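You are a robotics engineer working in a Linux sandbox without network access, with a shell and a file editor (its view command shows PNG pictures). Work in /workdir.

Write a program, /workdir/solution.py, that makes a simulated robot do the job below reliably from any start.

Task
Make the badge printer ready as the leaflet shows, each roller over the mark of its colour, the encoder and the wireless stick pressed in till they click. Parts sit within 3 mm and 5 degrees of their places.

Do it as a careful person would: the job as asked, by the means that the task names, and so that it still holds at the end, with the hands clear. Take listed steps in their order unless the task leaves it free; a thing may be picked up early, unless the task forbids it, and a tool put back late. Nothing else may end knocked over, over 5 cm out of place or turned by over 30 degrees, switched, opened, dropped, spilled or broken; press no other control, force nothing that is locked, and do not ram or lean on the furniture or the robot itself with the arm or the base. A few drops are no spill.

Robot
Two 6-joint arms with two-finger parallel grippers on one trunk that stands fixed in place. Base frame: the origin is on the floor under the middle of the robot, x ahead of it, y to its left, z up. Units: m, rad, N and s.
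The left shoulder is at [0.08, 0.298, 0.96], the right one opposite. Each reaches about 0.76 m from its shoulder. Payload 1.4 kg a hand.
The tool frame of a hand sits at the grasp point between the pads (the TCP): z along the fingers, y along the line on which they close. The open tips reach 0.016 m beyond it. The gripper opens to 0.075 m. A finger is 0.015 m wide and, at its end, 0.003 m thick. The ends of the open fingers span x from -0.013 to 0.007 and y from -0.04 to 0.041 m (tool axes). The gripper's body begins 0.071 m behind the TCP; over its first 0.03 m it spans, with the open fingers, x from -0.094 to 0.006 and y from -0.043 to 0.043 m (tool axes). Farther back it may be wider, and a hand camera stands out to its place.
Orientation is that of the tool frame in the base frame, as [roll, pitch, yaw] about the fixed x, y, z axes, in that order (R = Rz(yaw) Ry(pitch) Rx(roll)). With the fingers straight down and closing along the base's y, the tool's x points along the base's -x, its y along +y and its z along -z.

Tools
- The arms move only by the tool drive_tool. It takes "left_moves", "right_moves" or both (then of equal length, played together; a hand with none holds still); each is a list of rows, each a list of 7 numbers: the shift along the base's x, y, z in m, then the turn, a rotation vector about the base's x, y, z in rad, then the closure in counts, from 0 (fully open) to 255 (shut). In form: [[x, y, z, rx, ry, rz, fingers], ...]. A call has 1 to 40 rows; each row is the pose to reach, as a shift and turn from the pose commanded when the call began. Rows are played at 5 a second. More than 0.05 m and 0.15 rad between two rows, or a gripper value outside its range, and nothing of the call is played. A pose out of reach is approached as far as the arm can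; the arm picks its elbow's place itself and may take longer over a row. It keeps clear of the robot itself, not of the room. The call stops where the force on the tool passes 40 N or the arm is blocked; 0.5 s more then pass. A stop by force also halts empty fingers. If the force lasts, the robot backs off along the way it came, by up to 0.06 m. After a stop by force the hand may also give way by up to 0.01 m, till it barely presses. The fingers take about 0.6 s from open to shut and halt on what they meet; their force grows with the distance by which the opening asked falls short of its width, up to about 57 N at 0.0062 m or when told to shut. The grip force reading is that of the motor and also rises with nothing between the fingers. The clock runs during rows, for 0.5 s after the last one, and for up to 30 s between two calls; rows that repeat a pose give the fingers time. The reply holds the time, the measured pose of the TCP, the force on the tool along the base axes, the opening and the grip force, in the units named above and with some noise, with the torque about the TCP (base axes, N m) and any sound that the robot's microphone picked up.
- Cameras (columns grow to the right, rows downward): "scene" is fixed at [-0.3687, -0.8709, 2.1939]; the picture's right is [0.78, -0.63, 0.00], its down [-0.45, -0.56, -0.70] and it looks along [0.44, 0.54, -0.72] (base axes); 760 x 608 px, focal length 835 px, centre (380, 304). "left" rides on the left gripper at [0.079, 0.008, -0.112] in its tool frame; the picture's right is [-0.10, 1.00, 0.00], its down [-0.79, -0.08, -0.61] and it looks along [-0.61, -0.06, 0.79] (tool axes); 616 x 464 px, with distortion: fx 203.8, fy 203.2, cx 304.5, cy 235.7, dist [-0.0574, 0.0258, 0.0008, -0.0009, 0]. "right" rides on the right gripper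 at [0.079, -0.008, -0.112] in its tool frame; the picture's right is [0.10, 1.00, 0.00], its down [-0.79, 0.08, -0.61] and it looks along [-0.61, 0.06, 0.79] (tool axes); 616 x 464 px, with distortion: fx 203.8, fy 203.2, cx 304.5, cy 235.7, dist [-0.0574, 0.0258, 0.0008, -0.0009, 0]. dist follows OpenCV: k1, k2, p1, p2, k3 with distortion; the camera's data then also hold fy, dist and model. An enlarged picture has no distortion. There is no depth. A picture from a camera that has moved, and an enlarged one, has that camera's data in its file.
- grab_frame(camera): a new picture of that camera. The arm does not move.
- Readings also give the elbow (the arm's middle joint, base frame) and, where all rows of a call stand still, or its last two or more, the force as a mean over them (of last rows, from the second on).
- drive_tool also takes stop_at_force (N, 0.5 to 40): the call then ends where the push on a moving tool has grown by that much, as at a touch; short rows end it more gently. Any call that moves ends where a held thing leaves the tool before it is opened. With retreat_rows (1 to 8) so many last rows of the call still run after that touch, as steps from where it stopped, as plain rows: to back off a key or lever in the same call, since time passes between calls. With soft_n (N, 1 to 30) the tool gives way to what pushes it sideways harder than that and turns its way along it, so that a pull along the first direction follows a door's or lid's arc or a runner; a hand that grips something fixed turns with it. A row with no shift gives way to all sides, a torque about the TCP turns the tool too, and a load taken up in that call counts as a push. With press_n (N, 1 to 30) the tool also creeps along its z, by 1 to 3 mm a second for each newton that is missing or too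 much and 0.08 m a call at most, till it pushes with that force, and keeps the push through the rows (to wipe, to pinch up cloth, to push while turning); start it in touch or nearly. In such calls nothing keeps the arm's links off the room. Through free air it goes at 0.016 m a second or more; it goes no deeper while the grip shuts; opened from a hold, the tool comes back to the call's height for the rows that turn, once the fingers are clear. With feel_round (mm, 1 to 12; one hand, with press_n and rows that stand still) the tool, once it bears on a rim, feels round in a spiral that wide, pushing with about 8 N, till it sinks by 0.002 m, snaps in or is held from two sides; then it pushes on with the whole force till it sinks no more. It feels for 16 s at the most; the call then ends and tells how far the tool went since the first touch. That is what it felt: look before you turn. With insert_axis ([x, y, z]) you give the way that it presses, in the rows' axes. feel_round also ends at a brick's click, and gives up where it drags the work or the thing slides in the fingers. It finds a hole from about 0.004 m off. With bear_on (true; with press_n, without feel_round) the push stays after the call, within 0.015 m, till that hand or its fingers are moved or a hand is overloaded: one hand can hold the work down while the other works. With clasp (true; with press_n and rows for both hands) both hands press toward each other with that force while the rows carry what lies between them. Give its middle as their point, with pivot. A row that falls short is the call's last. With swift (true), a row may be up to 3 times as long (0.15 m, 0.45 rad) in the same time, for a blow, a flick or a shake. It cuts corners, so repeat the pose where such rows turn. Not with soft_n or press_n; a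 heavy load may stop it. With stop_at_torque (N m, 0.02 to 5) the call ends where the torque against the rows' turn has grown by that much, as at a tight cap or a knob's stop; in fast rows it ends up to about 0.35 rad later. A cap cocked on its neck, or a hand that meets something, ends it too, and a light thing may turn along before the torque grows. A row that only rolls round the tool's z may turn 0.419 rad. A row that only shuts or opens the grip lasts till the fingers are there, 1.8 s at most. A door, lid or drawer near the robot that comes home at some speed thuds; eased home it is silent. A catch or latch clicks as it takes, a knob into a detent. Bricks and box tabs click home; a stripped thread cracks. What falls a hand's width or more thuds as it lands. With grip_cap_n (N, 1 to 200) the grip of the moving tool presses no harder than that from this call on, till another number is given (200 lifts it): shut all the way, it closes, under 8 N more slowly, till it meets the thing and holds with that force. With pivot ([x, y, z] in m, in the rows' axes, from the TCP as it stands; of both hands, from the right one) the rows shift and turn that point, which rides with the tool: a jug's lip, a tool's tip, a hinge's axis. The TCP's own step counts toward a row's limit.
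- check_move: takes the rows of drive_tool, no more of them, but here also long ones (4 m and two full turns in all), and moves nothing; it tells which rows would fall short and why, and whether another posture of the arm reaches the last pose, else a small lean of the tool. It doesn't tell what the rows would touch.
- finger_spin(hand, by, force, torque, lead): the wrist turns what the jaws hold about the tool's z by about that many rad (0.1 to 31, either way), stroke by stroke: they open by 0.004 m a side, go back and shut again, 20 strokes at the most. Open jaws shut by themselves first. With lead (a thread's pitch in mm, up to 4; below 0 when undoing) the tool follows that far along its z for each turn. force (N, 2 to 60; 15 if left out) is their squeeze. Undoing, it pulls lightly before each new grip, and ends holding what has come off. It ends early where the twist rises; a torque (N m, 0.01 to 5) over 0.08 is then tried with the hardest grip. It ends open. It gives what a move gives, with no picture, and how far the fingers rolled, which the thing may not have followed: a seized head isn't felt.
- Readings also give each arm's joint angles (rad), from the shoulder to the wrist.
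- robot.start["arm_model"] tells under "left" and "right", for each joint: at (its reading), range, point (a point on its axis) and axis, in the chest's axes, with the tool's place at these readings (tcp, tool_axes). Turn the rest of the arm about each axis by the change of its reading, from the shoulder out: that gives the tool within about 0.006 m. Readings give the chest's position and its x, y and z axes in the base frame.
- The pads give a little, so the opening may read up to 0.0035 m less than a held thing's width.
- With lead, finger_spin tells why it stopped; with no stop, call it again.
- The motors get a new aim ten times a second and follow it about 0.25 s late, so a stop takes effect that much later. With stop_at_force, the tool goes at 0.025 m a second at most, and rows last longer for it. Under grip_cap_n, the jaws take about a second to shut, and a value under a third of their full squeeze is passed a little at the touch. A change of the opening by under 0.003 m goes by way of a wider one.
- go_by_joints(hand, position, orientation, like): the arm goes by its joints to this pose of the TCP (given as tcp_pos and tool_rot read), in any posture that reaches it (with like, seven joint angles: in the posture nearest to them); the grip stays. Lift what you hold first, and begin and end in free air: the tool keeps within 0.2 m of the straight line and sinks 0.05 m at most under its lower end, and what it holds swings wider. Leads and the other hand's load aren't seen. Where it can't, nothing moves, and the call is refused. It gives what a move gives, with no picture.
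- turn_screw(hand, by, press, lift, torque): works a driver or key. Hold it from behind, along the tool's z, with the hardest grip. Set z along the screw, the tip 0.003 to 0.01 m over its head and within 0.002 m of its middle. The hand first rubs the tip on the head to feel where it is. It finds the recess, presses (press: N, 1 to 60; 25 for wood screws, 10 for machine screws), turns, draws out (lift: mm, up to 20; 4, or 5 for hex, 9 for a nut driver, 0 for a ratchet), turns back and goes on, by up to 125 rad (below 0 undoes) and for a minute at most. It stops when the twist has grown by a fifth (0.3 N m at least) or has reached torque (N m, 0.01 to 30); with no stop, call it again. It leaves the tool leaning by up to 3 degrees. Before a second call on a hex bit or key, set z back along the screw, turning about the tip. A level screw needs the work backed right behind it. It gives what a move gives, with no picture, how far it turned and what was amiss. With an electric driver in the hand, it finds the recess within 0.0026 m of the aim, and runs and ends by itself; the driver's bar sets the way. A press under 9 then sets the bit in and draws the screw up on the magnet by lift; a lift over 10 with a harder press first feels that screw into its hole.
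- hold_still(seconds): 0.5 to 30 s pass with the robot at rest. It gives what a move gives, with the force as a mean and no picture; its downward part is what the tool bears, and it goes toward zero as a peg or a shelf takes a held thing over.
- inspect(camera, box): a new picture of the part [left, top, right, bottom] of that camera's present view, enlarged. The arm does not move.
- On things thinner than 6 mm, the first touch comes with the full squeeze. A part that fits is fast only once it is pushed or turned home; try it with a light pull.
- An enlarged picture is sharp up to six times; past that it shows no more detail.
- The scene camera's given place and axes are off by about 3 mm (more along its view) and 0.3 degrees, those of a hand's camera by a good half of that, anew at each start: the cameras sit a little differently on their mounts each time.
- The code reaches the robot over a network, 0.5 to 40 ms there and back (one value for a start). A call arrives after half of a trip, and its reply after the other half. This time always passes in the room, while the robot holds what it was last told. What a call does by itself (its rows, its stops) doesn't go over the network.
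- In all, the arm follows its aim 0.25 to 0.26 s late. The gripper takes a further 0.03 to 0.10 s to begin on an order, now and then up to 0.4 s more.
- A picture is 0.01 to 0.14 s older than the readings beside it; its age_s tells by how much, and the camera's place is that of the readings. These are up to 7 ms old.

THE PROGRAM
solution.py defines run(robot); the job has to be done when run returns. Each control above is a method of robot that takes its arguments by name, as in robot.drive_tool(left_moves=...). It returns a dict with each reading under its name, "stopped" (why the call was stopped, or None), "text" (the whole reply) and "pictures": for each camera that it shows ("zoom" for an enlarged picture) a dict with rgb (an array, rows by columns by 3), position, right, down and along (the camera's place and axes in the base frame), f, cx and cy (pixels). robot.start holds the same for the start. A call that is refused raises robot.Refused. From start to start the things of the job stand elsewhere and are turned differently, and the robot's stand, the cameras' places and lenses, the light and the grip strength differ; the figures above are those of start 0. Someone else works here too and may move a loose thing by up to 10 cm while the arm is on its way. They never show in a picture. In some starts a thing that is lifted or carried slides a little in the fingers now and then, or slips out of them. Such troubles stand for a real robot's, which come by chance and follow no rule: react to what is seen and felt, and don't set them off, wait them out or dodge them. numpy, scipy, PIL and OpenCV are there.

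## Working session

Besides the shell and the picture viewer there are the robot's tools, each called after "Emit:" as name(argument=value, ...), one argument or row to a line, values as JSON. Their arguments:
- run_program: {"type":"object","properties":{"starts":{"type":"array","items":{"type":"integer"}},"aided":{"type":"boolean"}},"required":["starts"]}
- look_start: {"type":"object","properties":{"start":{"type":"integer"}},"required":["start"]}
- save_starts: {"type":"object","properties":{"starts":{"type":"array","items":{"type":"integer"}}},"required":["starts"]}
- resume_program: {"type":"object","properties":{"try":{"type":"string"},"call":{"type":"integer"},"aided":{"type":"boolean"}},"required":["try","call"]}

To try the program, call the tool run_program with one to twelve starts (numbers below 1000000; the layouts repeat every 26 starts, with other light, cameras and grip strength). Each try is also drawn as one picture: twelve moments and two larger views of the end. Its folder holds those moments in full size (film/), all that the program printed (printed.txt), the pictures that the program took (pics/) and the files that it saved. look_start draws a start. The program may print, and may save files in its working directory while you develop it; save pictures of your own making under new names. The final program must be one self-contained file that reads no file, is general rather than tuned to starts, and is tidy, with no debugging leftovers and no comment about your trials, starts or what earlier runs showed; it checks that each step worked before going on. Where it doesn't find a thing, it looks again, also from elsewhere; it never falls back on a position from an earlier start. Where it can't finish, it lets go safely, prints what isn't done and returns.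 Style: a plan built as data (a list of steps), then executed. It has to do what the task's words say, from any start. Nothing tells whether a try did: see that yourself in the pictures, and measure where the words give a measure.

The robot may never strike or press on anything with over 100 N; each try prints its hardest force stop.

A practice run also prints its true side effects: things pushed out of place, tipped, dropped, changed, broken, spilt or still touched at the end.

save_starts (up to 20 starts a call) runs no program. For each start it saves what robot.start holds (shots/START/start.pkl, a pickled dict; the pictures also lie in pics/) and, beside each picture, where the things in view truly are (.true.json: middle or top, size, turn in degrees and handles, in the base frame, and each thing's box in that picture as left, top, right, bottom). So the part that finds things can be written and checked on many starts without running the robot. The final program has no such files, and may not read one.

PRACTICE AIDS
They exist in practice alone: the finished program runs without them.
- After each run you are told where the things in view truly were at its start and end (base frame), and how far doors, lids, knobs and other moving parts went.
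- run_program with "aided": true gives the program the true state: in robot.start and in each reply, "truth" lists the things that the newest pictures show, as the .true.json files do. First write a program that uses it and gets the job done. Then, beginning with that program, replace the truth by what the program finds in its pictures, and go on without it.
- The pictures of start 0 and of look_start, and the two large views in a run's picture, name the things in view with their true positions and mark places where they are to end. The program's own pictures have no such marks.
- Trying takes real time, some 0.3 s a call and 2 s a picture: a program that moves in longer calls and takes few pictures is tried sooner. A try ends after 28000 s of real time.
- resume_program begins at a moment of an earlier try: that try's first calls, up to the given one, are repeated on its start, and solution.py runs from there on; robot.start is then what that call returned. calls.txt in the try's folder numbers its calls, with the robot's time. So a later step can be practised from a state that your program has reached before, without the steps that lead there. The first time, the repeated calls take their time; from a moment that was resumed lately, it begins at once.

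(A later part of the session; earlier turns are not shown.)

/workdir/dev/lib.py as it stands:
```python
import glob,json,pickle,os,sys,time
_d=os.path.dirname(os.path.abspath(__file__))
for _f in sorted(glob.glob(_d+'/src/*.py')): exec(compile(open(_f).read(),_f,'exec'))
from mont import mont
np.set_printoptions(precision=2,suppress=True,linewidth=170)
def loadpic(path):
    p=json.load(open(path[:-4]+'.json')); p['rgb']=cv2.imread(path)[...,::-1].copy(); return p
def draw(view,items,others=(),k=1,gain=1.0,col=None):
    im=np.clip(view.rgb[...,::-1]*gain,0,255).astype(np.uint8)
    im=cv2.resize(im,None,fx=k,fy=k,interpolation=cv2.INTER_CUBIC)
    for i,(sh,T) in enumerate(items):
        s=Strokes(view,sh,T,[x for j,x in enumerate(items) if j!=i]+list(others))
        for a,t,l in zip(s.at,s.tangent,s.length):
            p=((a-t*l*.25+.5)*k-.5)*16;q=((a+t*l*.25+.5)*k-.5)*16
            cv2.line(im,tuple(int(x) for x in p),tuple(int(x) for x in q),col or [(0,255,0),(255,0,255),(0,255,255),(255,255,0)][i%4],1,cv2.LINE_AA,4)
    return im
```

```bash
cd /workdir/dev; python rv.py 017_start14 23 23r; cp ov.png ov1.png; sed -n '542,563p;590,640p' ../runs/017_start4/log.txt | grep -v -E "printer|hood" | cut -c1-200
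```

```text
PLAN card weight right cost2.1 w28 gap 46 tilt45 q[  8  51  73  65  44 100] -> tilt45 q[36 53 51 36 24 24] to [587.4 -2.3 821.4] c277 0.0s
  r p28 dq[-14.0 -12.3 40.3 11.3 81.4 156.1] miss[-0.3 -0.0 0.2 -0.9 -0.6 -0.1] mm[2.1 -0.1 -1.5] gap45.5 t562 c279 
    pic103 card weight q0.52 n61 d[-0.9 1.1 1.4 0.2 -0.2 0.0] sd[1.7 1.5 1.3 0.3 0.3 0.8]
    pic103 card weight q0.60 n71 d[-0.3 3.6 1.7 0.1 -0.4 0.1] sd[4.0 3.9 3.7 0.7 0.7 1.0]
    pic104 card weight q0.45 n23 d[-0.0 0.0 -0.0 0.0 0.0 0.0] sd[0.4 0.2 0.3 0.2 0.2 0.3]
    pic104 card weight q0.56 n28 d[-2.9 1.0 -2.0 0.1 0.5 -0.0] sd[3.6 3.6 3.5 0.6 0.6 0.7]
  r p8 dq[-0.1 3.7 2.5 -5.4 0.8 -0.4] miss[-0.1 -0.4 -0.1 -0.5 -0.1 -0.8] mm[2.8 0.0 2.7] gap45.5 t566 c282 
    pic105 card weight q0.53 n65 d[0.9 0.7 -0.3 0.1 0.4 0.0] sd[1.2 0.7 0.8 0.4 0.4 0.5]
    pic105 card weight q0.53 n64 d[0.9 0.7 -0.2 0.2 0.5 -0.1] sd[3.7 3.6 3.6 0.7 0.7 0.8]
  r p5 dq[0.2 0.4 0.0 0.6 0.0 0.3] miss[0.2 0.7 -0.1 0.4 -0.0 0.5] mm[-2.1 1.3 -3.9] gap45.5 t567 c284 
  r p5 dq[0.0 -0.5 0.0 0.0 0.5 0.3] miss[0.1 0.4 -0.1 0.0 -0.1 -0.2] mm[-1.2 0.9 -2.8] gap45.5 t569 c285 
  r p5 dq[0.3 0.0 0.0 0.0 1.1 0.6] miss[0.0 0.0 0.0 -0.1 -0.0 -0.2] mm[-0.2 0.5 -0.3] gap45.5 t570 c286 
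  r p8 dq[-0.5 1.8 0.5 -2.6 -1.1 0.0] miss[0.0 -0.1 -0.3 -0.2 -0.2 -0.2] mm[2.9 1.0 1.1] gap45.5 t573 c287 
  r p5 dq[-0.3 0.0 0.0 0.6 -0.5 0.0] miss[-0.2 -0.0 0.1 -0.0 -0.3 -0.1] mm[-0.6 -0.9 -0.5] gap45.5 t574 c288 
  fingers 0.0 -> 27.6
  r p8 dq[-0.0 -4.1 -1.3 5.4 0.0 -0.1] miss[-0.0 0.4 -0.1 -0.4 0.1 -0.0] mm[1.1 -0.1 -2.7] gap27.6 t579 c290 
    pic106 card weight q0.45 n46 d[-1.3 0.1 -0.2 -0.2 0.7 0.4] sd[1.6 0.9 1.5 1.2 2.0 1.2]
    pic106 card weight q0.49 n49 d[-1.5 0.4 0.5 0.1 2.7 -1.2] sd[4.5 0.9 4.0 1.2 7.0 1.2]
    pic106 card weight q0.48 n48 d[-1.4 0.4 0.5 0.2 2.7 -1.6] sd[7.9 2.1 7.0 5.0 12.0 5.0]
RELEASE cost0.8 gap36 drop0.0 at[587.4 -2.3 179.5] wanted [587.4 -2.3 179.5]
   !! ['heard: thud', 'stopped in row 10 (right hand): the held thing left the tool; the commanded pose is now the measured one']
SAY card weight: it slipped out of the fingers
    pic113 hopper lid q0.55 n18 d[0.5 -0.3 -1.4 0.0 0.0 -0.1] sd[4.7 4.7 3.6 0.6 0.6 0.9]
ROUND [111, 112, 113, 114] prin1.00 leaf0.69 rest0.75 stan0.68 weig0.70 lid0.47 catc0.72
PLAN card weight right cost2.1 w28 gap 46 tilt45 q[ 8 52 70 66 44 99] -> tilt45 q[35 53 51 36 24 24] to [587.5 -2.1 821.7] c304 0.0s
  l p28 dq[27.8 -9.3 28.8 -20.9 -6.8 -19.9] miss[-0.1 -0.2 -0.2 0.4 0.2 -0.0] mm[0.4 -1.5 1.4] gap0.0 t608 c305 
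  r p28 dq[-20.7 37.0 -0.7 -14.9 37.4 73.4] miss[-0.2 -0.8 -0.2 1.4 0.7 1.5] mm[-0.9 -3.3 8.1] gap46.3 t612 c306 
    pic115 card weight q0.56 n71 d[-0.2 2.6 0.8 0.2 -0.1 0.1] sd[1.7 1.5 1.2 0.3 0.3 1.1]
    pic116 card weight q0.42 n24 d[-0.1 -0.1 0.0 0.0 0.0 -0.0] sd[0.3 0.2 0.3 0.2 0.2 0.3]
    pic116 card weight q0.56 n31 d[-2.6 -1.0 -1.9 0.0 0.5 -0.0] sd[3.6 3.6 3.5 0.6 0.6 0.7]
  r p8 dq[0.2 4.7 2.2 -6.9 -0.3 -1.5] miss[-0.1 -1.1 0.9 1.0 0.3 1.4] mm[-4.6 -2.1 5.2] gap46.3 t616 c309 
    pic117 card weight q0.55 n65 d[-0.9 0.6 -0.1 0.3 0.3 -0.2] sd[1.1 0.7 0.8 0.4 0.4 0.5]
  r p5 dq[0.0 0.5 0.0 -1.6 -0.4 -0.6] miss[-0.1 -0.6 0.1 0.6 0.4 0.7] mm[-0.4 -1.8 4.5] gap46.3 t617 c311 
  r p5 dq[0.3 0.6 0.0 -0.7 0.0 -0.7] miss[-0.1 -0.7 0.6 -0.1 0.0 0.6] mm[-0.9 -0.9 2.8] gap46.3 t619 c312 
  r p5 dq[-0.3 0.0 0.0 -0.6 -0.9 -1.0] miss[-0.2 0.0 -0.1 0.8 0.0 0.3] mm[-2.1 -1.5 0.5] gap46.3 t621 c313 
  r p5 dq[0.0 0.0 0.0 -0.7 -0.4 -0.8] miss[-0.1 -0.1 0.2 -0.1 -0.0 -0.0] mm[-0.5 -0.5 0.1] gap46.3 t623 c314 
  r p8 dq[0.5 3.7 -1.6 -0.5 1.1 0.4] miss[-0.1 -0.9 0.8 -0.1 0.5 1.4] mm[-0.4 -2.0 4.0] gap46.3 t625 c315 
  r p5 dq[-0.4 0.0 0.0 -0.8 -1.7 -1.8] miss[-0.1 -0.0 0.3 -0.1 0.1 0.1] mm[-1.3 -1.4 -0.5] gap46.3 t627 c316 
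  r p5 dq[0.2 0.0 0.0 -0.4 0.0 -0.5] miss[-0.1 -0.3 0.7 -0.1 0.0 0.5] mm[-2.4 -0.8 -0.1] gap46.3 t629 c317 
  r p5 dq[0.0 0.0 0.0 -0.8 0.0 -0.8] miss[-0.0 -0.1 0.2 0.2 0.1 0.0] mm[-1.9 -0.6 0.2] gap46.3 t630 c318 
  r p5 dq[0.2 0.0 0.0 -0.4 0.3 0.0] miss[0.1 0.1 -0.0 0.4 0.4 0.4] mm[-1.1 -0.8 0.3] gap46.3 t632 c319 
  fingers 0.0 -> 27.6
  r p8 dq[-0.0 -4.1 -1.3 5.4 0.0 -0.0] miss[-0.2 -0.9 0.5 0.7 0.1 0.5] mm[-2.9 -1.8 4.8] gap27.6 t637 c321 
    pic118 card weight q0.46 n47 d[-0.1 0.4 -0.4 0.8 0.4 -0.1] sd[1.6 0.9 1.5 1.2 2.0 1.2]
    pic118 card weight q0.47 n47 d[-0.1 0.4 -0.5 0.8 0.4 -0.1] sd[4.5 0.9 4.0 1.2 7.0 1.2]
    pic118 card weight q0.51 n50 d[0.4 0.9 0.5 1.6 2.0 -2.3] sd[7.9 2.1 7.0 5.0 12.0 5.0]
RELEASE cost0.8 gap36 drop0.0 at[587.4 -2.2 179.5] wanted [587.5 -2.1 179.5]
  r p28 dq[27.8 4.3 -27.2 -24.7 -21.2 -75.4] miss[0.3 -2.4 4.2 -2.5 0.5 0.7] mm[-5.4 -0.9 2.9] gap27.6 t644 c323 REL[3.8 0.7 56.3 -0.5 1.2 -0.6]
    pic119 card weight q0.55 n35 d[0.0 -0.0 0.1 0.2 -0.0 0.0] sd[0.3 0.2 0.3 0.3 0.5 0.3]
    pic119 card weight q0.55 n35 d[0.1 -0.1 0.1 0.3 -0.0 0.0] sd[4.6 0.9 4.0 1.2 7.0 1.2]
    pic119 card weight q0.55 n35 d[0.1 -0.1 0.1 0.4 -0.0 -0.1] sd[7.9 2.2 7.0 5.0 12.0 5.0]
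    pic119 hopper q0.31 n45 d[-0.1 -0.6 -0.1 0.0 0.0 -0.1] sd[0.3 0.3 0.3 0.2 0.2 0.2]
    pic119 hopper q0.65 n90 d[-0.8 1.1 -0.3 -0.3 0.3 -0.1] sd[3.7 3.7 3.5 0.6 0.6 0.6]
  r p8 dq[-0.7 2.2 -0.1 -1.6 -1.0 -0.3] miss[0.1 -2.3 2.8 -3.0 -0.3 -0.2] mm[0.1 2.9 11.1] gap27.6 t646 c325 REL[-1.0 -3.5 46.5 -1.5 1.9 0.5]
    pic120 card weight q0.65 n39 d[0.0 -0.0 -0.0 0.1 -0.0 0.0] sd[0.3 0.2 0.3 0.3 0.5 0.3]
    pic120 card weight q0.67 n40 d[0.1 -0.1 -0.0 0.3 -0.0 -0.0] sd[4.6 0.9 4.0 1.2 7.0 1.2]
    pic120 card weight q0.68 n41 d[0.0 -0.1 -0.0 0.3 -0.0 -0.2] sd[7.9 2.2 7.0 5.0 12.0 5.0]
    pic120 hopper q0.26 n35 d[-0.4 -0.5 -0.1 0.0 -0.0 -0.0] sd[0.3 0.3 0.3 0.2 0.2 0.2]
    pic120 hopper q0.65 n87 d[-0.7 1.1 0.1 -0.0 0.3 -0.0] sd[3.7 3.6 3.5 0.6 0.6 0.6]
  r p5 dq[0.0 1.1 0.0 0.0 0.4 0.3] miss[0.0 -1.0 2.4 -1.2 0.2 0.8] mm[-3.7 -2.1 -2.1] gap27.6 t649 c327 REL[3.0 1.5 33.0 -1.0 1.0 -0.7]
  r p5 dq[0.0 0.0 0.0 -1.2 0.0 -0.7] miss[0.1 -0.5 1.8 -1.4 -0.1 0.3] mm[-2.3 -0.3 -3.7] gap27.6 t651 c328 REL[1.2 -0.3 32.2 -1.6 2.1 -0.3]
  r p5 dq[0.0 0.0 0.0 -0.6 0.0 -0.9] miss[0.1 -0.4 1.9 -1.5 0.0 0.2] mm[-2.7 -0.8 -4.9] gap27.6 t652 c329 REL[2.0 0.2 28.7 -1.3 2.7 0.2]
    pic121 card weight q0.66 n33 d[0.0 -0.0 -0.1 0.1 0.1 0.0] sd[0.3 0.2 0.3 0.3 0.5 0.3]
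    pic121 card weight q0.69 n34 d[-0.1 -0.1 -0.1 0.2 0.1 0.0] sd[4.6 0.9 4.0 1.2 7.0 1.2]
    pic121 card weight q0.69 n34 d[-0.1 -0.1 -0.1 0.2 0.1 -0.0] sd[7.9 2.2 7.0 5.0 12.0 5.0]
    pic121 hopper q0.22 n24 d[-0.4 -0.4 -0.0 0.0 -0.1 0.0] sd[0.3 0.3 0.3 0.2 0.2 0.2]
```

View /workdir/dev/ov1.png

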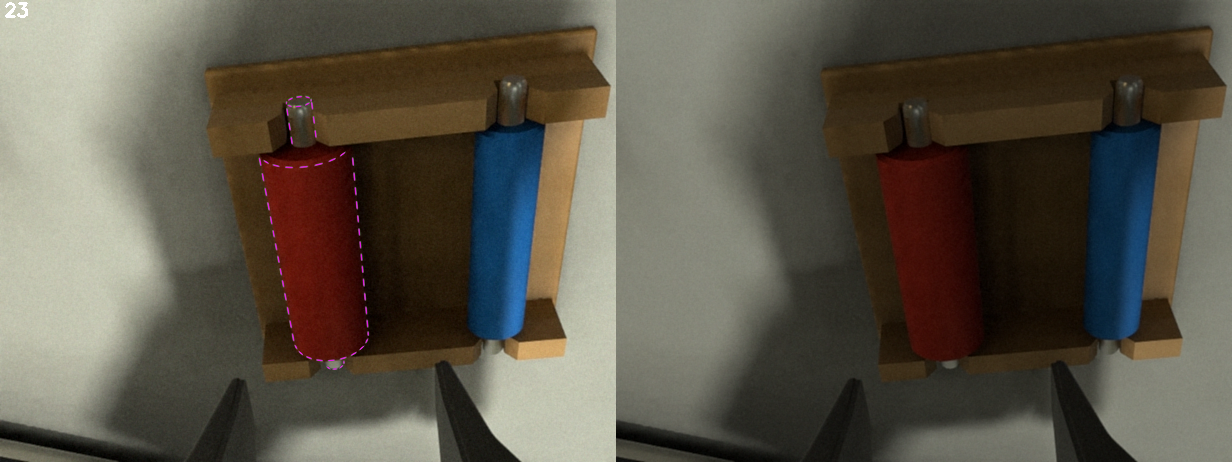

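```bash
cd /workdir; ls; ls dev dev/src runs | head -100; wc -l dev/src/*.py
```

```text
dev
pics
runs
shots
solution.py
start0
dev:
aided.py
bundle.py
col.py
devlog.py
exp1.py
exp2.py
exp3.py
exp4.py
exp5.py
exp6.py
exp7.py
fake.py
fr.py
h_job_old.py
kin0.py
kin1.py
lay.py
layouts.json
leaflets.json
lib.py
m1.png
m2.png
mk.sh
models_p.py
models_q.py
mont.py
o1.txt
o2.txt
ov.png
ov.py
ov0.png
ov1.png
ov12.png
ov16.png
ov4.png
ov8.png
ov_012_start2.png
ov_015_start0.png
ov_015_start5.png
ov_015_start9.png
rv.py
sim.py
src
src_bak1
t1.py
t10.py
t11.py
t12.py
t13.py
t14.py
t15.py
t16.py
t17.py
t18.py
t19.py
t2.pkl
t2.py
t20.py
t21.py
t22.pkl
t22.py
t23.py
t24.py
t25.py
t26.py
t27.py
t28.py
t29.py
t3.pkl
t3.py
t30.py
t31.py
t32.py
t33.py
t34.py
t35.py
t36.py
t37.py
t38.py
t4.py
t5.py
t6.py
t7.py
t8.py
t9.py
tri.py

dev/src:
a_geom.py
b_arm.py
c_vision.py
d_things.py
e_motion.py
f_plan.py
g_find.py
h_job.py

runs:
002_start0
  259 dev/src/a_geom.py
  115 dev/src/b_arm.py
  209 dev/src/c_vision.py
  164 dev/src/d_things.py
  318 dev/src/e_motion.py
  187 dev/src/f_plan.py
  233 dev/src/g_find.py
  305 dev/src/h_job.py
 1790 total
```

```bash
cd /workdir/dev; cat src/a_geom.py src/b_arm.py
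```

```text
from contextlib import suppress
from copy import copy
from functools import lru_cache
from itertools import product

import cv2
import numpy as np
from numpy.linalg import inv, norm

MM = 1e-3
DEG = np.pi / 180
UP = np.array([0.0, 0.0, 1.0])
TABLE = 0.74


# ---------------------------------------------------------------- rigid motions

def turn(vector):
    """Rotation matrix of a rotation vector."""
    return cv2.Rodrigues(np.asarray(vector, float))[0]


def unturn(rotation):
    """Rotation vector of a rotation matrix."""
    m = rotation[:3, :3]
    axis = 0.5 * np.array([m[2, 1] - m[1, 2], m[0, 2] - m[2, 0], m[1, 0] - m[0, 1]])
    sine, cosine = norm(axis), 0.5 * (np.trace(m) - 1)
    if cosine < -0.99:
        return cv2.Rodrigues(np.ascontiguousarray(m))[0].ravel()
    return axis * (np.arctan2(sine, cosine) / sine if sine > 1e-12 else 1.0)


def frame(place=(0, 0, 0), rotation=None):
    pose = np.eye(4)
    pose[:3, 3] = place
    if rotation is not None:
        pose[:3, :3] = rotation
    return pose


def flat(x, y, z, yaw=0.0):
    """Pose of something that stands level."""
    return frame((x, y, z), turn((0, 0, yaw)))


def nudge(step):
    """Pose of a six-vector: a shift, then a rotation vector."""
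    return frame(step[:3], turn(step[3:]))


def offset(a, b):
    """The six-vector that leads from pose a to pose b, in the axes of a."""
    d = inv(a) @ b
    return np.r_[d[:3, 3], unturn(d)]


def adjoint(pose):
    """Carries six-vectors from the axes of a pose to those of its parent."""
    r, (x, y, z) = pose[:3, :3], pose[:3, 3]
    a = np.zeros((6, 6))
    a[:3, :3] = a[3:, 3:] = r
    a[:3, 3:] = np.array([[0, -z, y], [z, 0, -x], [-y, x, 0]]) @ r
    return a


def carry(pose, points):
    return np.asarray(points) @ pose[:3, :3].T + pose[:3, 3]


def carry_each(poses, points):
    return points @ poses[..., :3, :3].swapaxes(-1, -2) + poses[..., None, :3, 3]


def shifted(pose, shift):
    return frame(pose[:3, 3] + shift, pose[:3, :3])


def heading(pose):
    return np.arctan2(pose[1, 0], pose[0, 0])


def unit(v):
    return v / np.maximum(norm(v, axis=-1, keepdims=True), 1e-12)


def spread(mm, degrees):
    """Covariance of a six-vector from standard deviations."""
    return np.diag(np.r_[np.ones(3) * mm * MM, np.ones(3) * degrees * DEG] ** 2)


# ---------------------------------------------------------------- shapes

# Colours relative to the table top; None where the colour is not known.
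PAINTS = {
    "table": (1.0, 1.0, 1.0), "deck": (0.34, 0.34, 0.37), "black": (0.2, 0.2, 0.21),
    "grey": (0.62, 0.64, 0.7), "slate": (0.38, 0.42, 0.48), "beige": (1.2, 1.18, 1.13),
    "white": (1.3, 1.3, 1.3), "teal": (0.24, 0.8, 0.85), "red": (1.08, 0.3, 0.27),
    "blue": (0.3, 0.68, 1.28), "yellow": (1.35, 1.12, 0.3), "gold": (1.0, 0.78, 0.25),
    "orange": (1.3, 0.65, 0.15), "wood": (0.98, 0.72, 0.48), "purple": (0.8, 0.27, 0.65),
    "cyan": (0.2, 0.85, 1.15), "pink": (1.0, 0.2, 0.55), "olive": (0.62, 0.7, 0.56),
    "steel": None,
}
PAINT_NAMES = list(PAINTS)
PAINT_RGB = np.array([c or (np.nan,) * 3 for c in PAINTS.values()])


class Solid:
    """A convex outline (mm) drawn out along one of the axes; it may taper to a second outline."""

    def __init__(self, outline, axis, span, paint, fillet=0.0, smooth=False, taper=None):
        count = len(outline)
        across = [k for k in range(3) if k != axis]
        low, high = np.zeros((2, count, 3))
        low[:, across], high[:, across] = outline, outline if taper is None else taper
        low[:, axis], high[:, axis] = min(span), max(span)
        low, high = low * MM, high * MM
        walls = unit(np.cross(np.roll(low, -1, 0) - low, high - low))
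        walls *= np.sign(np.sum(walls * (low - low.mean(0)), 1))[:, None]
        cap = np.tile(np.eye(3)[axis], (count, 1))
        self.corners = np.r_[low, high]
        self.normals = np.r_[walls, -cap[:1], cap[:1]]
        self.levels = np.sum(self.normals * np.r_[low, low[:1], high[:1]], 1)
        self.paint, self.fillet = PAINT_NAMES.index(paint), fillet * MM
        none = np.zeros((count, 1))
        self.edges = np.r_[np.c_[low, high, walls, np.roll(walls, 1, 0), none + smooth],
                           np.c_[low, np.roll(low, -1, 0), walls, -cap, none],
                           np.c_[high, np.roll(high, -1, 0), walls, cap, none]]

    def moved(self, shift):
        solid = copy(self)
        solid.corners, solid.levels = self.corners + shift, self.levels + self.normals @ shift
        solid.edges = self.edges + np.r_[shift, shift, np.zeros(7)]
        return solid


def span(extent):
    return (-extent, extent) if np.isscalar(extent) else extent


def box(x, y, z, paint, **more):
    """A box; each extent is a half width or a pair of bounds."""
    (x0, x1), (y0, y1) = span(x), span(y)
    return Solid([(x0, y0), (x1, y0), (x1, y1), (x0, y1)], 2, span(z), paint, **more)


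def rod(axis, centre, radius, extent, paint, sides=20):
    angles = (np.arange(sides) + 0.5) * 2 * np.pi / sides
    outline = np.c_[np.cos(angles), np.sin(angles)] * radius * 1.006 + centre
    return Solid(outline, axis, span(extent), paint, smooth=True)


def both(extent):
    return [extent, (-extent[1], -extent[0])]


def lip(inner, width, z, bevel, side, centre=0.0):
    """Outline of a wall that is bevelled on its inner side."""
    points = [(inner, z[0]), (inner + width, z[0]), (inner + width, z[1]),
              (inner + bevel[0], z[1]), (inner, z[1] - bevel[1])]
    return [(centre + side * u, v) for u, v in points]


def rim(x, y, half_x, half_y, width, z, bevel, paint):
    """Four bevelled walls round an opening."""
    along_x = (x - half_x - width, x + half_x + width)
    along_y = (y - half_y - width, y + half_y + width)
    return ([Solid(lip(half_x, width, z, bevel, s, x), 1, along_y, paint) for s in (1, -1)]
            + [Solid(lip(half_y, width, z, bevel, s, y), 0, along_x, paint) for s in (1, -1)])


class Shape:
    """A rigid union of convex solids."""

    def __init__(self, solids):
        self.solids = solids
        self.normals = np.concatenate([s.normals for s in solids]).astype(np.float32)
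        self.levels = np.concatenate([s.levels for s in solids]).astype(np.float32)
        sizes = [len(s.levels) for s in solids]
        self.first = np.cumsum([0] + sizes[:-1])
        self.owner = np.repeat(np.arange(len(solids)), sizes)
        self.paints = np.array([s.paint for s in solids])
        self.corners = np.concatenate([s.corners for s in solids])
        self.low, self.high = self.corners.min(0), self.corners.max(0)
        self.middle = (self.low + self.high) / 2
        self.radius = norm(self.high - self.low) / 2
        pieces = []
        for solid in solids:
            for edge in solid.edges:
                a, b = edge[:3], edge[3:6]
                length = norm(b - a)
                if length < 0.4 * MM + 2 * solid.fillet:
                    continue
                trim = solid.fillet / length
                cuts = np.linspace(trim, 1 - trim, int(length / 0.02) + 2)[:, None]
                ends = a + cuts * (b - a)
                pieces += [np.r_[p, q, edge[6:], solid.fillet] for p, q in zip(ends, ends[1:])]
        self.edges = np.array(pieces)

    def cast(self, eye, rays):
        """Distance, face normal and paint where unit rays from the eye first meet the shape."""
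        distance = np.full(len(rays), np.inf)
        normal, paint = np.zeros((len(rays), 3)), np.zeros(len(rays), int)
        towards = self.middle - eye
        near = np.flatnonzero(towards @ towards - (rays @ towards) ** 2 < self.radius ** 2)
        if len(near):
            slope = self.normals @ rays[near].T.astype(np.float32)
            slope[np.abs(slope) < 1e-9] = 1e-9
            reach = (self.levels - self.normals @ eye).astype(np.float32)[:, None] / slope
            entries = np.where(slope < 0, reach, -np.inf)
            enter = np.maximum.reduceat(entries, self.first)
            leave = np.minimum.reduceat(np.where(slope > 0, reach, np.inf), self.first)
            enter[(enter > leave) | (enter < 0)] = np.inf
            solid, nearest = enter.argmin(0), enter.min(0)
            face = np.where(self.owner[:, None] == solid, entries, -np.inf).argmax(0)
            distance[near], normal[near], paint[near] = nearest, self.normals[face], self.paints[solid]
        return distance, normal, paint

    def gap(self, points):
        """Lower bound of the distance of points from the shape; negative inside."""
        heights = self.normals @ points.T.astype(np.float32) - self.levels[:, None]
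        return np.maximum.reduceat(heights, self.first).min(0)

    def skin(self, point, reach):
        """Points on the surface round a point."""
        found = []
        for solid in self.solids:
            low, high = solid.corners.min(0), solid.corners.max(0)
            marks = [np.linspace(a, b, int((b - a) / 0.002) + 2) for a, b in zip(low, high)]
            points = np.stack(np.meshgrid(*marks), -1).reshape(-1, 3)
            found.append(points[norm(points - point, axis=1) < reach])
        points = np.concatenate(found)
        return points[np.abs(self.gap(points)) < 0.1 * MM].astype(np.float32)


def cast(scene, eye, rays):
    """Like Shape.cast for a list of (shape, pose); a ray that meets nothing shows the table."""
    distance = np.full(len(rays), np.inf)
    normal, paint = np.tile(UP, (len(rays), 1)), np.zeros(len(rays), int)
    for shape, pose in scene:
        r = pose[:3, :3]
        d, n, p = shape.cast((eye - pose[:3, 3]) @ r, rays @ r)
        nearer = d < distance
        distance[nearer], normal[nearer], paint[nearer] = d[nearer], n[nearer] @ r.T, p[nearer]
    return distance, normal, paint


def room(points, radii, wanted, obstacles):
    """For each set of balls, the least share of its wanted room that a ball has (at most 1)."""
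    share = np.minimum((points[..., 2] - TABLE - radii) / wanted, 1.0)
    radii, wanted = np.broadcast_to(radii, share.shape), np.broadcast_to(wanted, share.shape)
    low, high = points.reshape(-1, 3).min(0), points.reshape(-1, 3).max(0)
    for shape, pose in obstacles:
        middle = carry(pose, shape.middle)
        if norm(middle - np.clip(middle, low, high)) < shape.radius + 0.08:
            local = carry(inv(pose), points)
            near = np.all(np.abs(local - shape.middle) < (shape.high - shape.low) / 2 + (radii + wanted)[..., None], -1)
            if near.any():
                share[near] = np.minimum(share[near], (shape.gap(local[near]) - radii[near]) / wanted[near])
    return share.min(-1)


# ---------------------------------------------------------------- the arms

SIDES = {"left": 1, "right": -1}
SHOULDER = np.array([0.06, 0.3, 0.96])
SHOULDER_OFFSET, UPPER_ARM, FOREARM, WRIST = 0.02, 0.264, 0.2523, 0.074
TOOL_OFFSET = np.array([0.044, 0.0, 0.1664])
# Joint angles are counted from the arm that stands straight up, about these axes.
JOINT_AXES = (2, 1, 1, 1, 0, 2)
JOINT_LOW = np.array([-2.58, -1.536, 0.0, -1.295, -1.536, -2.059])
JOINT_HIGH = np.array([2.58, 2.059, 2.814, 1.776, 1.536, 2.059])
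FULL_GAP = 0.075
PAD = np.array([0.5, 0.0, 10.5]) * MM


def spin(axis, angles):
    """Poses turned by some angles about one of the axes."""
    i, j = (axis + 1) % 3, (axis + 2) % 3
    poses = np.tile(np.eye(4), np.shape(angles) + (1, 1))
    poses[..., i, i] = poses[..., j, j] = np.cos(angles)
    poses[..., j, i], poses[..., i, j] = np.sin(angles), -np.sin(angles)
    return poses


def links(side, joints):
    """The frames behind each of the six joints, and that of the tool."""
    steps = (SHOULDER * (1, side, 1), (SHOULDER_OFFSET, 0, 0), (0, 0, UPPER_ARM),
             (0, 0, FOREARM), (0, 0, WRIST), (0, 0, 0))
    pose, frames = np.eye(4), []
    for k, (step, axis) in enumerate(zip(steps, JOINT_AXES)):
        pose = pose @ frame(step) @ spin(axis, joints[..., k])
        frames.append(pose)
    return frames + [pose @ frame(TOOL_OFFSET)]


def twists(frames):
    """The six-vectors by which the joints move the hand, in the axes of the room."""
    return np.array([adjoint(pose)[:, 3 + axis] for pose, axis in zip(frames, JOINT_AXES)]).T


def postures(side, poses):
    """Joint angles for tool poses; out of reach, the elbow is straight."""
    r, place = poses[..., :3, :3], poses[..., :3, 3]
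    wrist = place - r @ TOOL_OFFSET - SHOULDER * (1, side, 1)
    swing = np.arctan2(wrist[..., 1], wrist[..., 0])
    outward = np.stack([np.cos(swing), np.sin(swing), 0 * swing], -1)
    across = np.cross(UP, outward)
    lean = np.sum(r[..., 2] * across, -1)
    link = unit(r[..., 2] - lean[..., None] * across)
    hub = wrist - WRIST * link
    out, height = np.sum(hub * outward, -1) - SHOULDER_OFFSET, hub[..., 2]
    cosine = (out ** 2 + height ** 2 - UPPER_ARM ** 2 - FOREARM ** 2) / (2 * UPPER_ARM * FOREARM)
    bend = np.arccos(np.clip(cosine, -1, 1))
    lift = np.arctan2(out, height) - np.arctan2(FOREARM * np.sin(bend), UPPER_ARM + FOREARM * np.cos(bend))
    pitch = np.arctan2(np.sum(link * outward, -1), link[..., 2]) % (2 * np.pi)
    x0 = np.cross(across, link)
    roll = np.arctan2(np.sum(r[..., 0] * np.cross(r[..., 2], x0), -1), np.sum(r[..., 0] * x0, -1))
    return np.stack([swing, lift, bend, pitch - lift - bend, -np.arcsin(np.clip(lean, -1, 1)), roll], -1)


def strain(joints):
    """The cost of postures near a joint's end or at full stretch; infinite where too near."""
    room = np.minimum(joints - JOINT_LOW, JOINT_HIGH - joints) / DEG
    least, easy = np.array([5, 5, 14, 5, 5, 5]), np.array([15, 15, 48, 15, 15, 15])
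    cost = np.clip((easy - room) / (easy - least), 0, None) ** 2 @ (1, 1, 4, 1, 1, 1)
    return np.where(np.all(room > least, -1), cost, np.inf)


def hand_rotation(yaw, tilt):
    """The tool's axes, with the camera looking toward yaw and the fingers leaning that way by tilt."""
    return turn((0, 0, yaw)) @ turn((0, -tilt, 0)) @ np.diag([-1.0, 1.0, -1.0])


def from_angles(angles):
    roll, pitch, yaw = angles
    return turn((0, 0, yaw)) @ turn((0, pitch, 0)) @ turn((roll, 0, 0))


def to_angles(r):
    return [float(np.arctan2(r[2, 1], r[2, 2])), float(-np.arcsin(np.clip(r[2, 0], -1, 1))),
            float(np.arctan2(r[1, 0], r[0, 0]))]


# Cuts through a shut finger, from the root to the tip: z, the bounds in x, the bounds in y (mm).
FINGER = np.array([(-62, -94, 6, 4, 25), (-51, -56, 5.6, 4, 25.2), (-10.5, -29.4, 6.5, 0.9, 7.3), (16, -5.1, 6, 0, 2.9)])
HAND_BODY = Shape([box((-96, 8), 62, (-88, -50), "black"), rod(2, (-44, 0), 30, (-200, -88), "black", 8)])


@lru_cache(maxsize=None)
def fingers(gap_mm):
    """The outer parts of both fingers at an opening."""
    def cut(row, side):
        _, x0, x1, y0, y1 = row
        return [(x, side * (y + gap_mm / 2)) for x, y in ((x0, y0), (x1, y0), (x1, y1), (x0, y1))]
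    shape = Shape([Solid(cut(a, side), 2, (a[0], b[0]), "black", taper=cut(b, side))
                   for a, b in zip(FINGER[1:], FINGER[2:]) for side in (1, -1)])
    heights = shape.edges[:, [2, 5]]
    shape.edges = shape.edges[(np.ptp(heights, axis=1) > 0.1 * MM) | (heights[:, 0] > 0.015)]
    return shape


@lru_cache(maxsize=None)
def hand_balls(gap_mm):
    """Balls that outline the hand: place in the tool's axes, radius, and the room each should have."""
    balls = []
    for z in (16, 12, 8, 3, -3, -10.5, -19, -28, -39, -51, -57):
        x0, x1, *faces = (np.interp(z, FINGER[:, 0], FINGER[:, k]) for k in range(1, 5))
        for x in np.linspace(x0, x1, 3 + (z < 5) + (z < -15)):
            balls += [(x, side * (y + gap_mm / 2), z, 0, 2.5 + 0.05 * (16 - z)) for y in faces for side in (1, -1)]
    half = max(43, 25 + gap_mm / 2)
    balls += [(x, y, z, 0, 8) for x in np.linspace(-96, 8, 5) for y in np.linspace(-half, half, 5) for z in (-62, -88)]
    balls += [(x, 0, -121, 7, 8) for x in (10, 35, 60)] + [(86, y, -121, 16, 9) for y in (-9, 9)]
    balls += [(-44, 0, -105, 32, 10), (-44, 0, -135, 32, 10), (-44, 0, -166, 42, 12)]
    return np.array(balls) * MM
```

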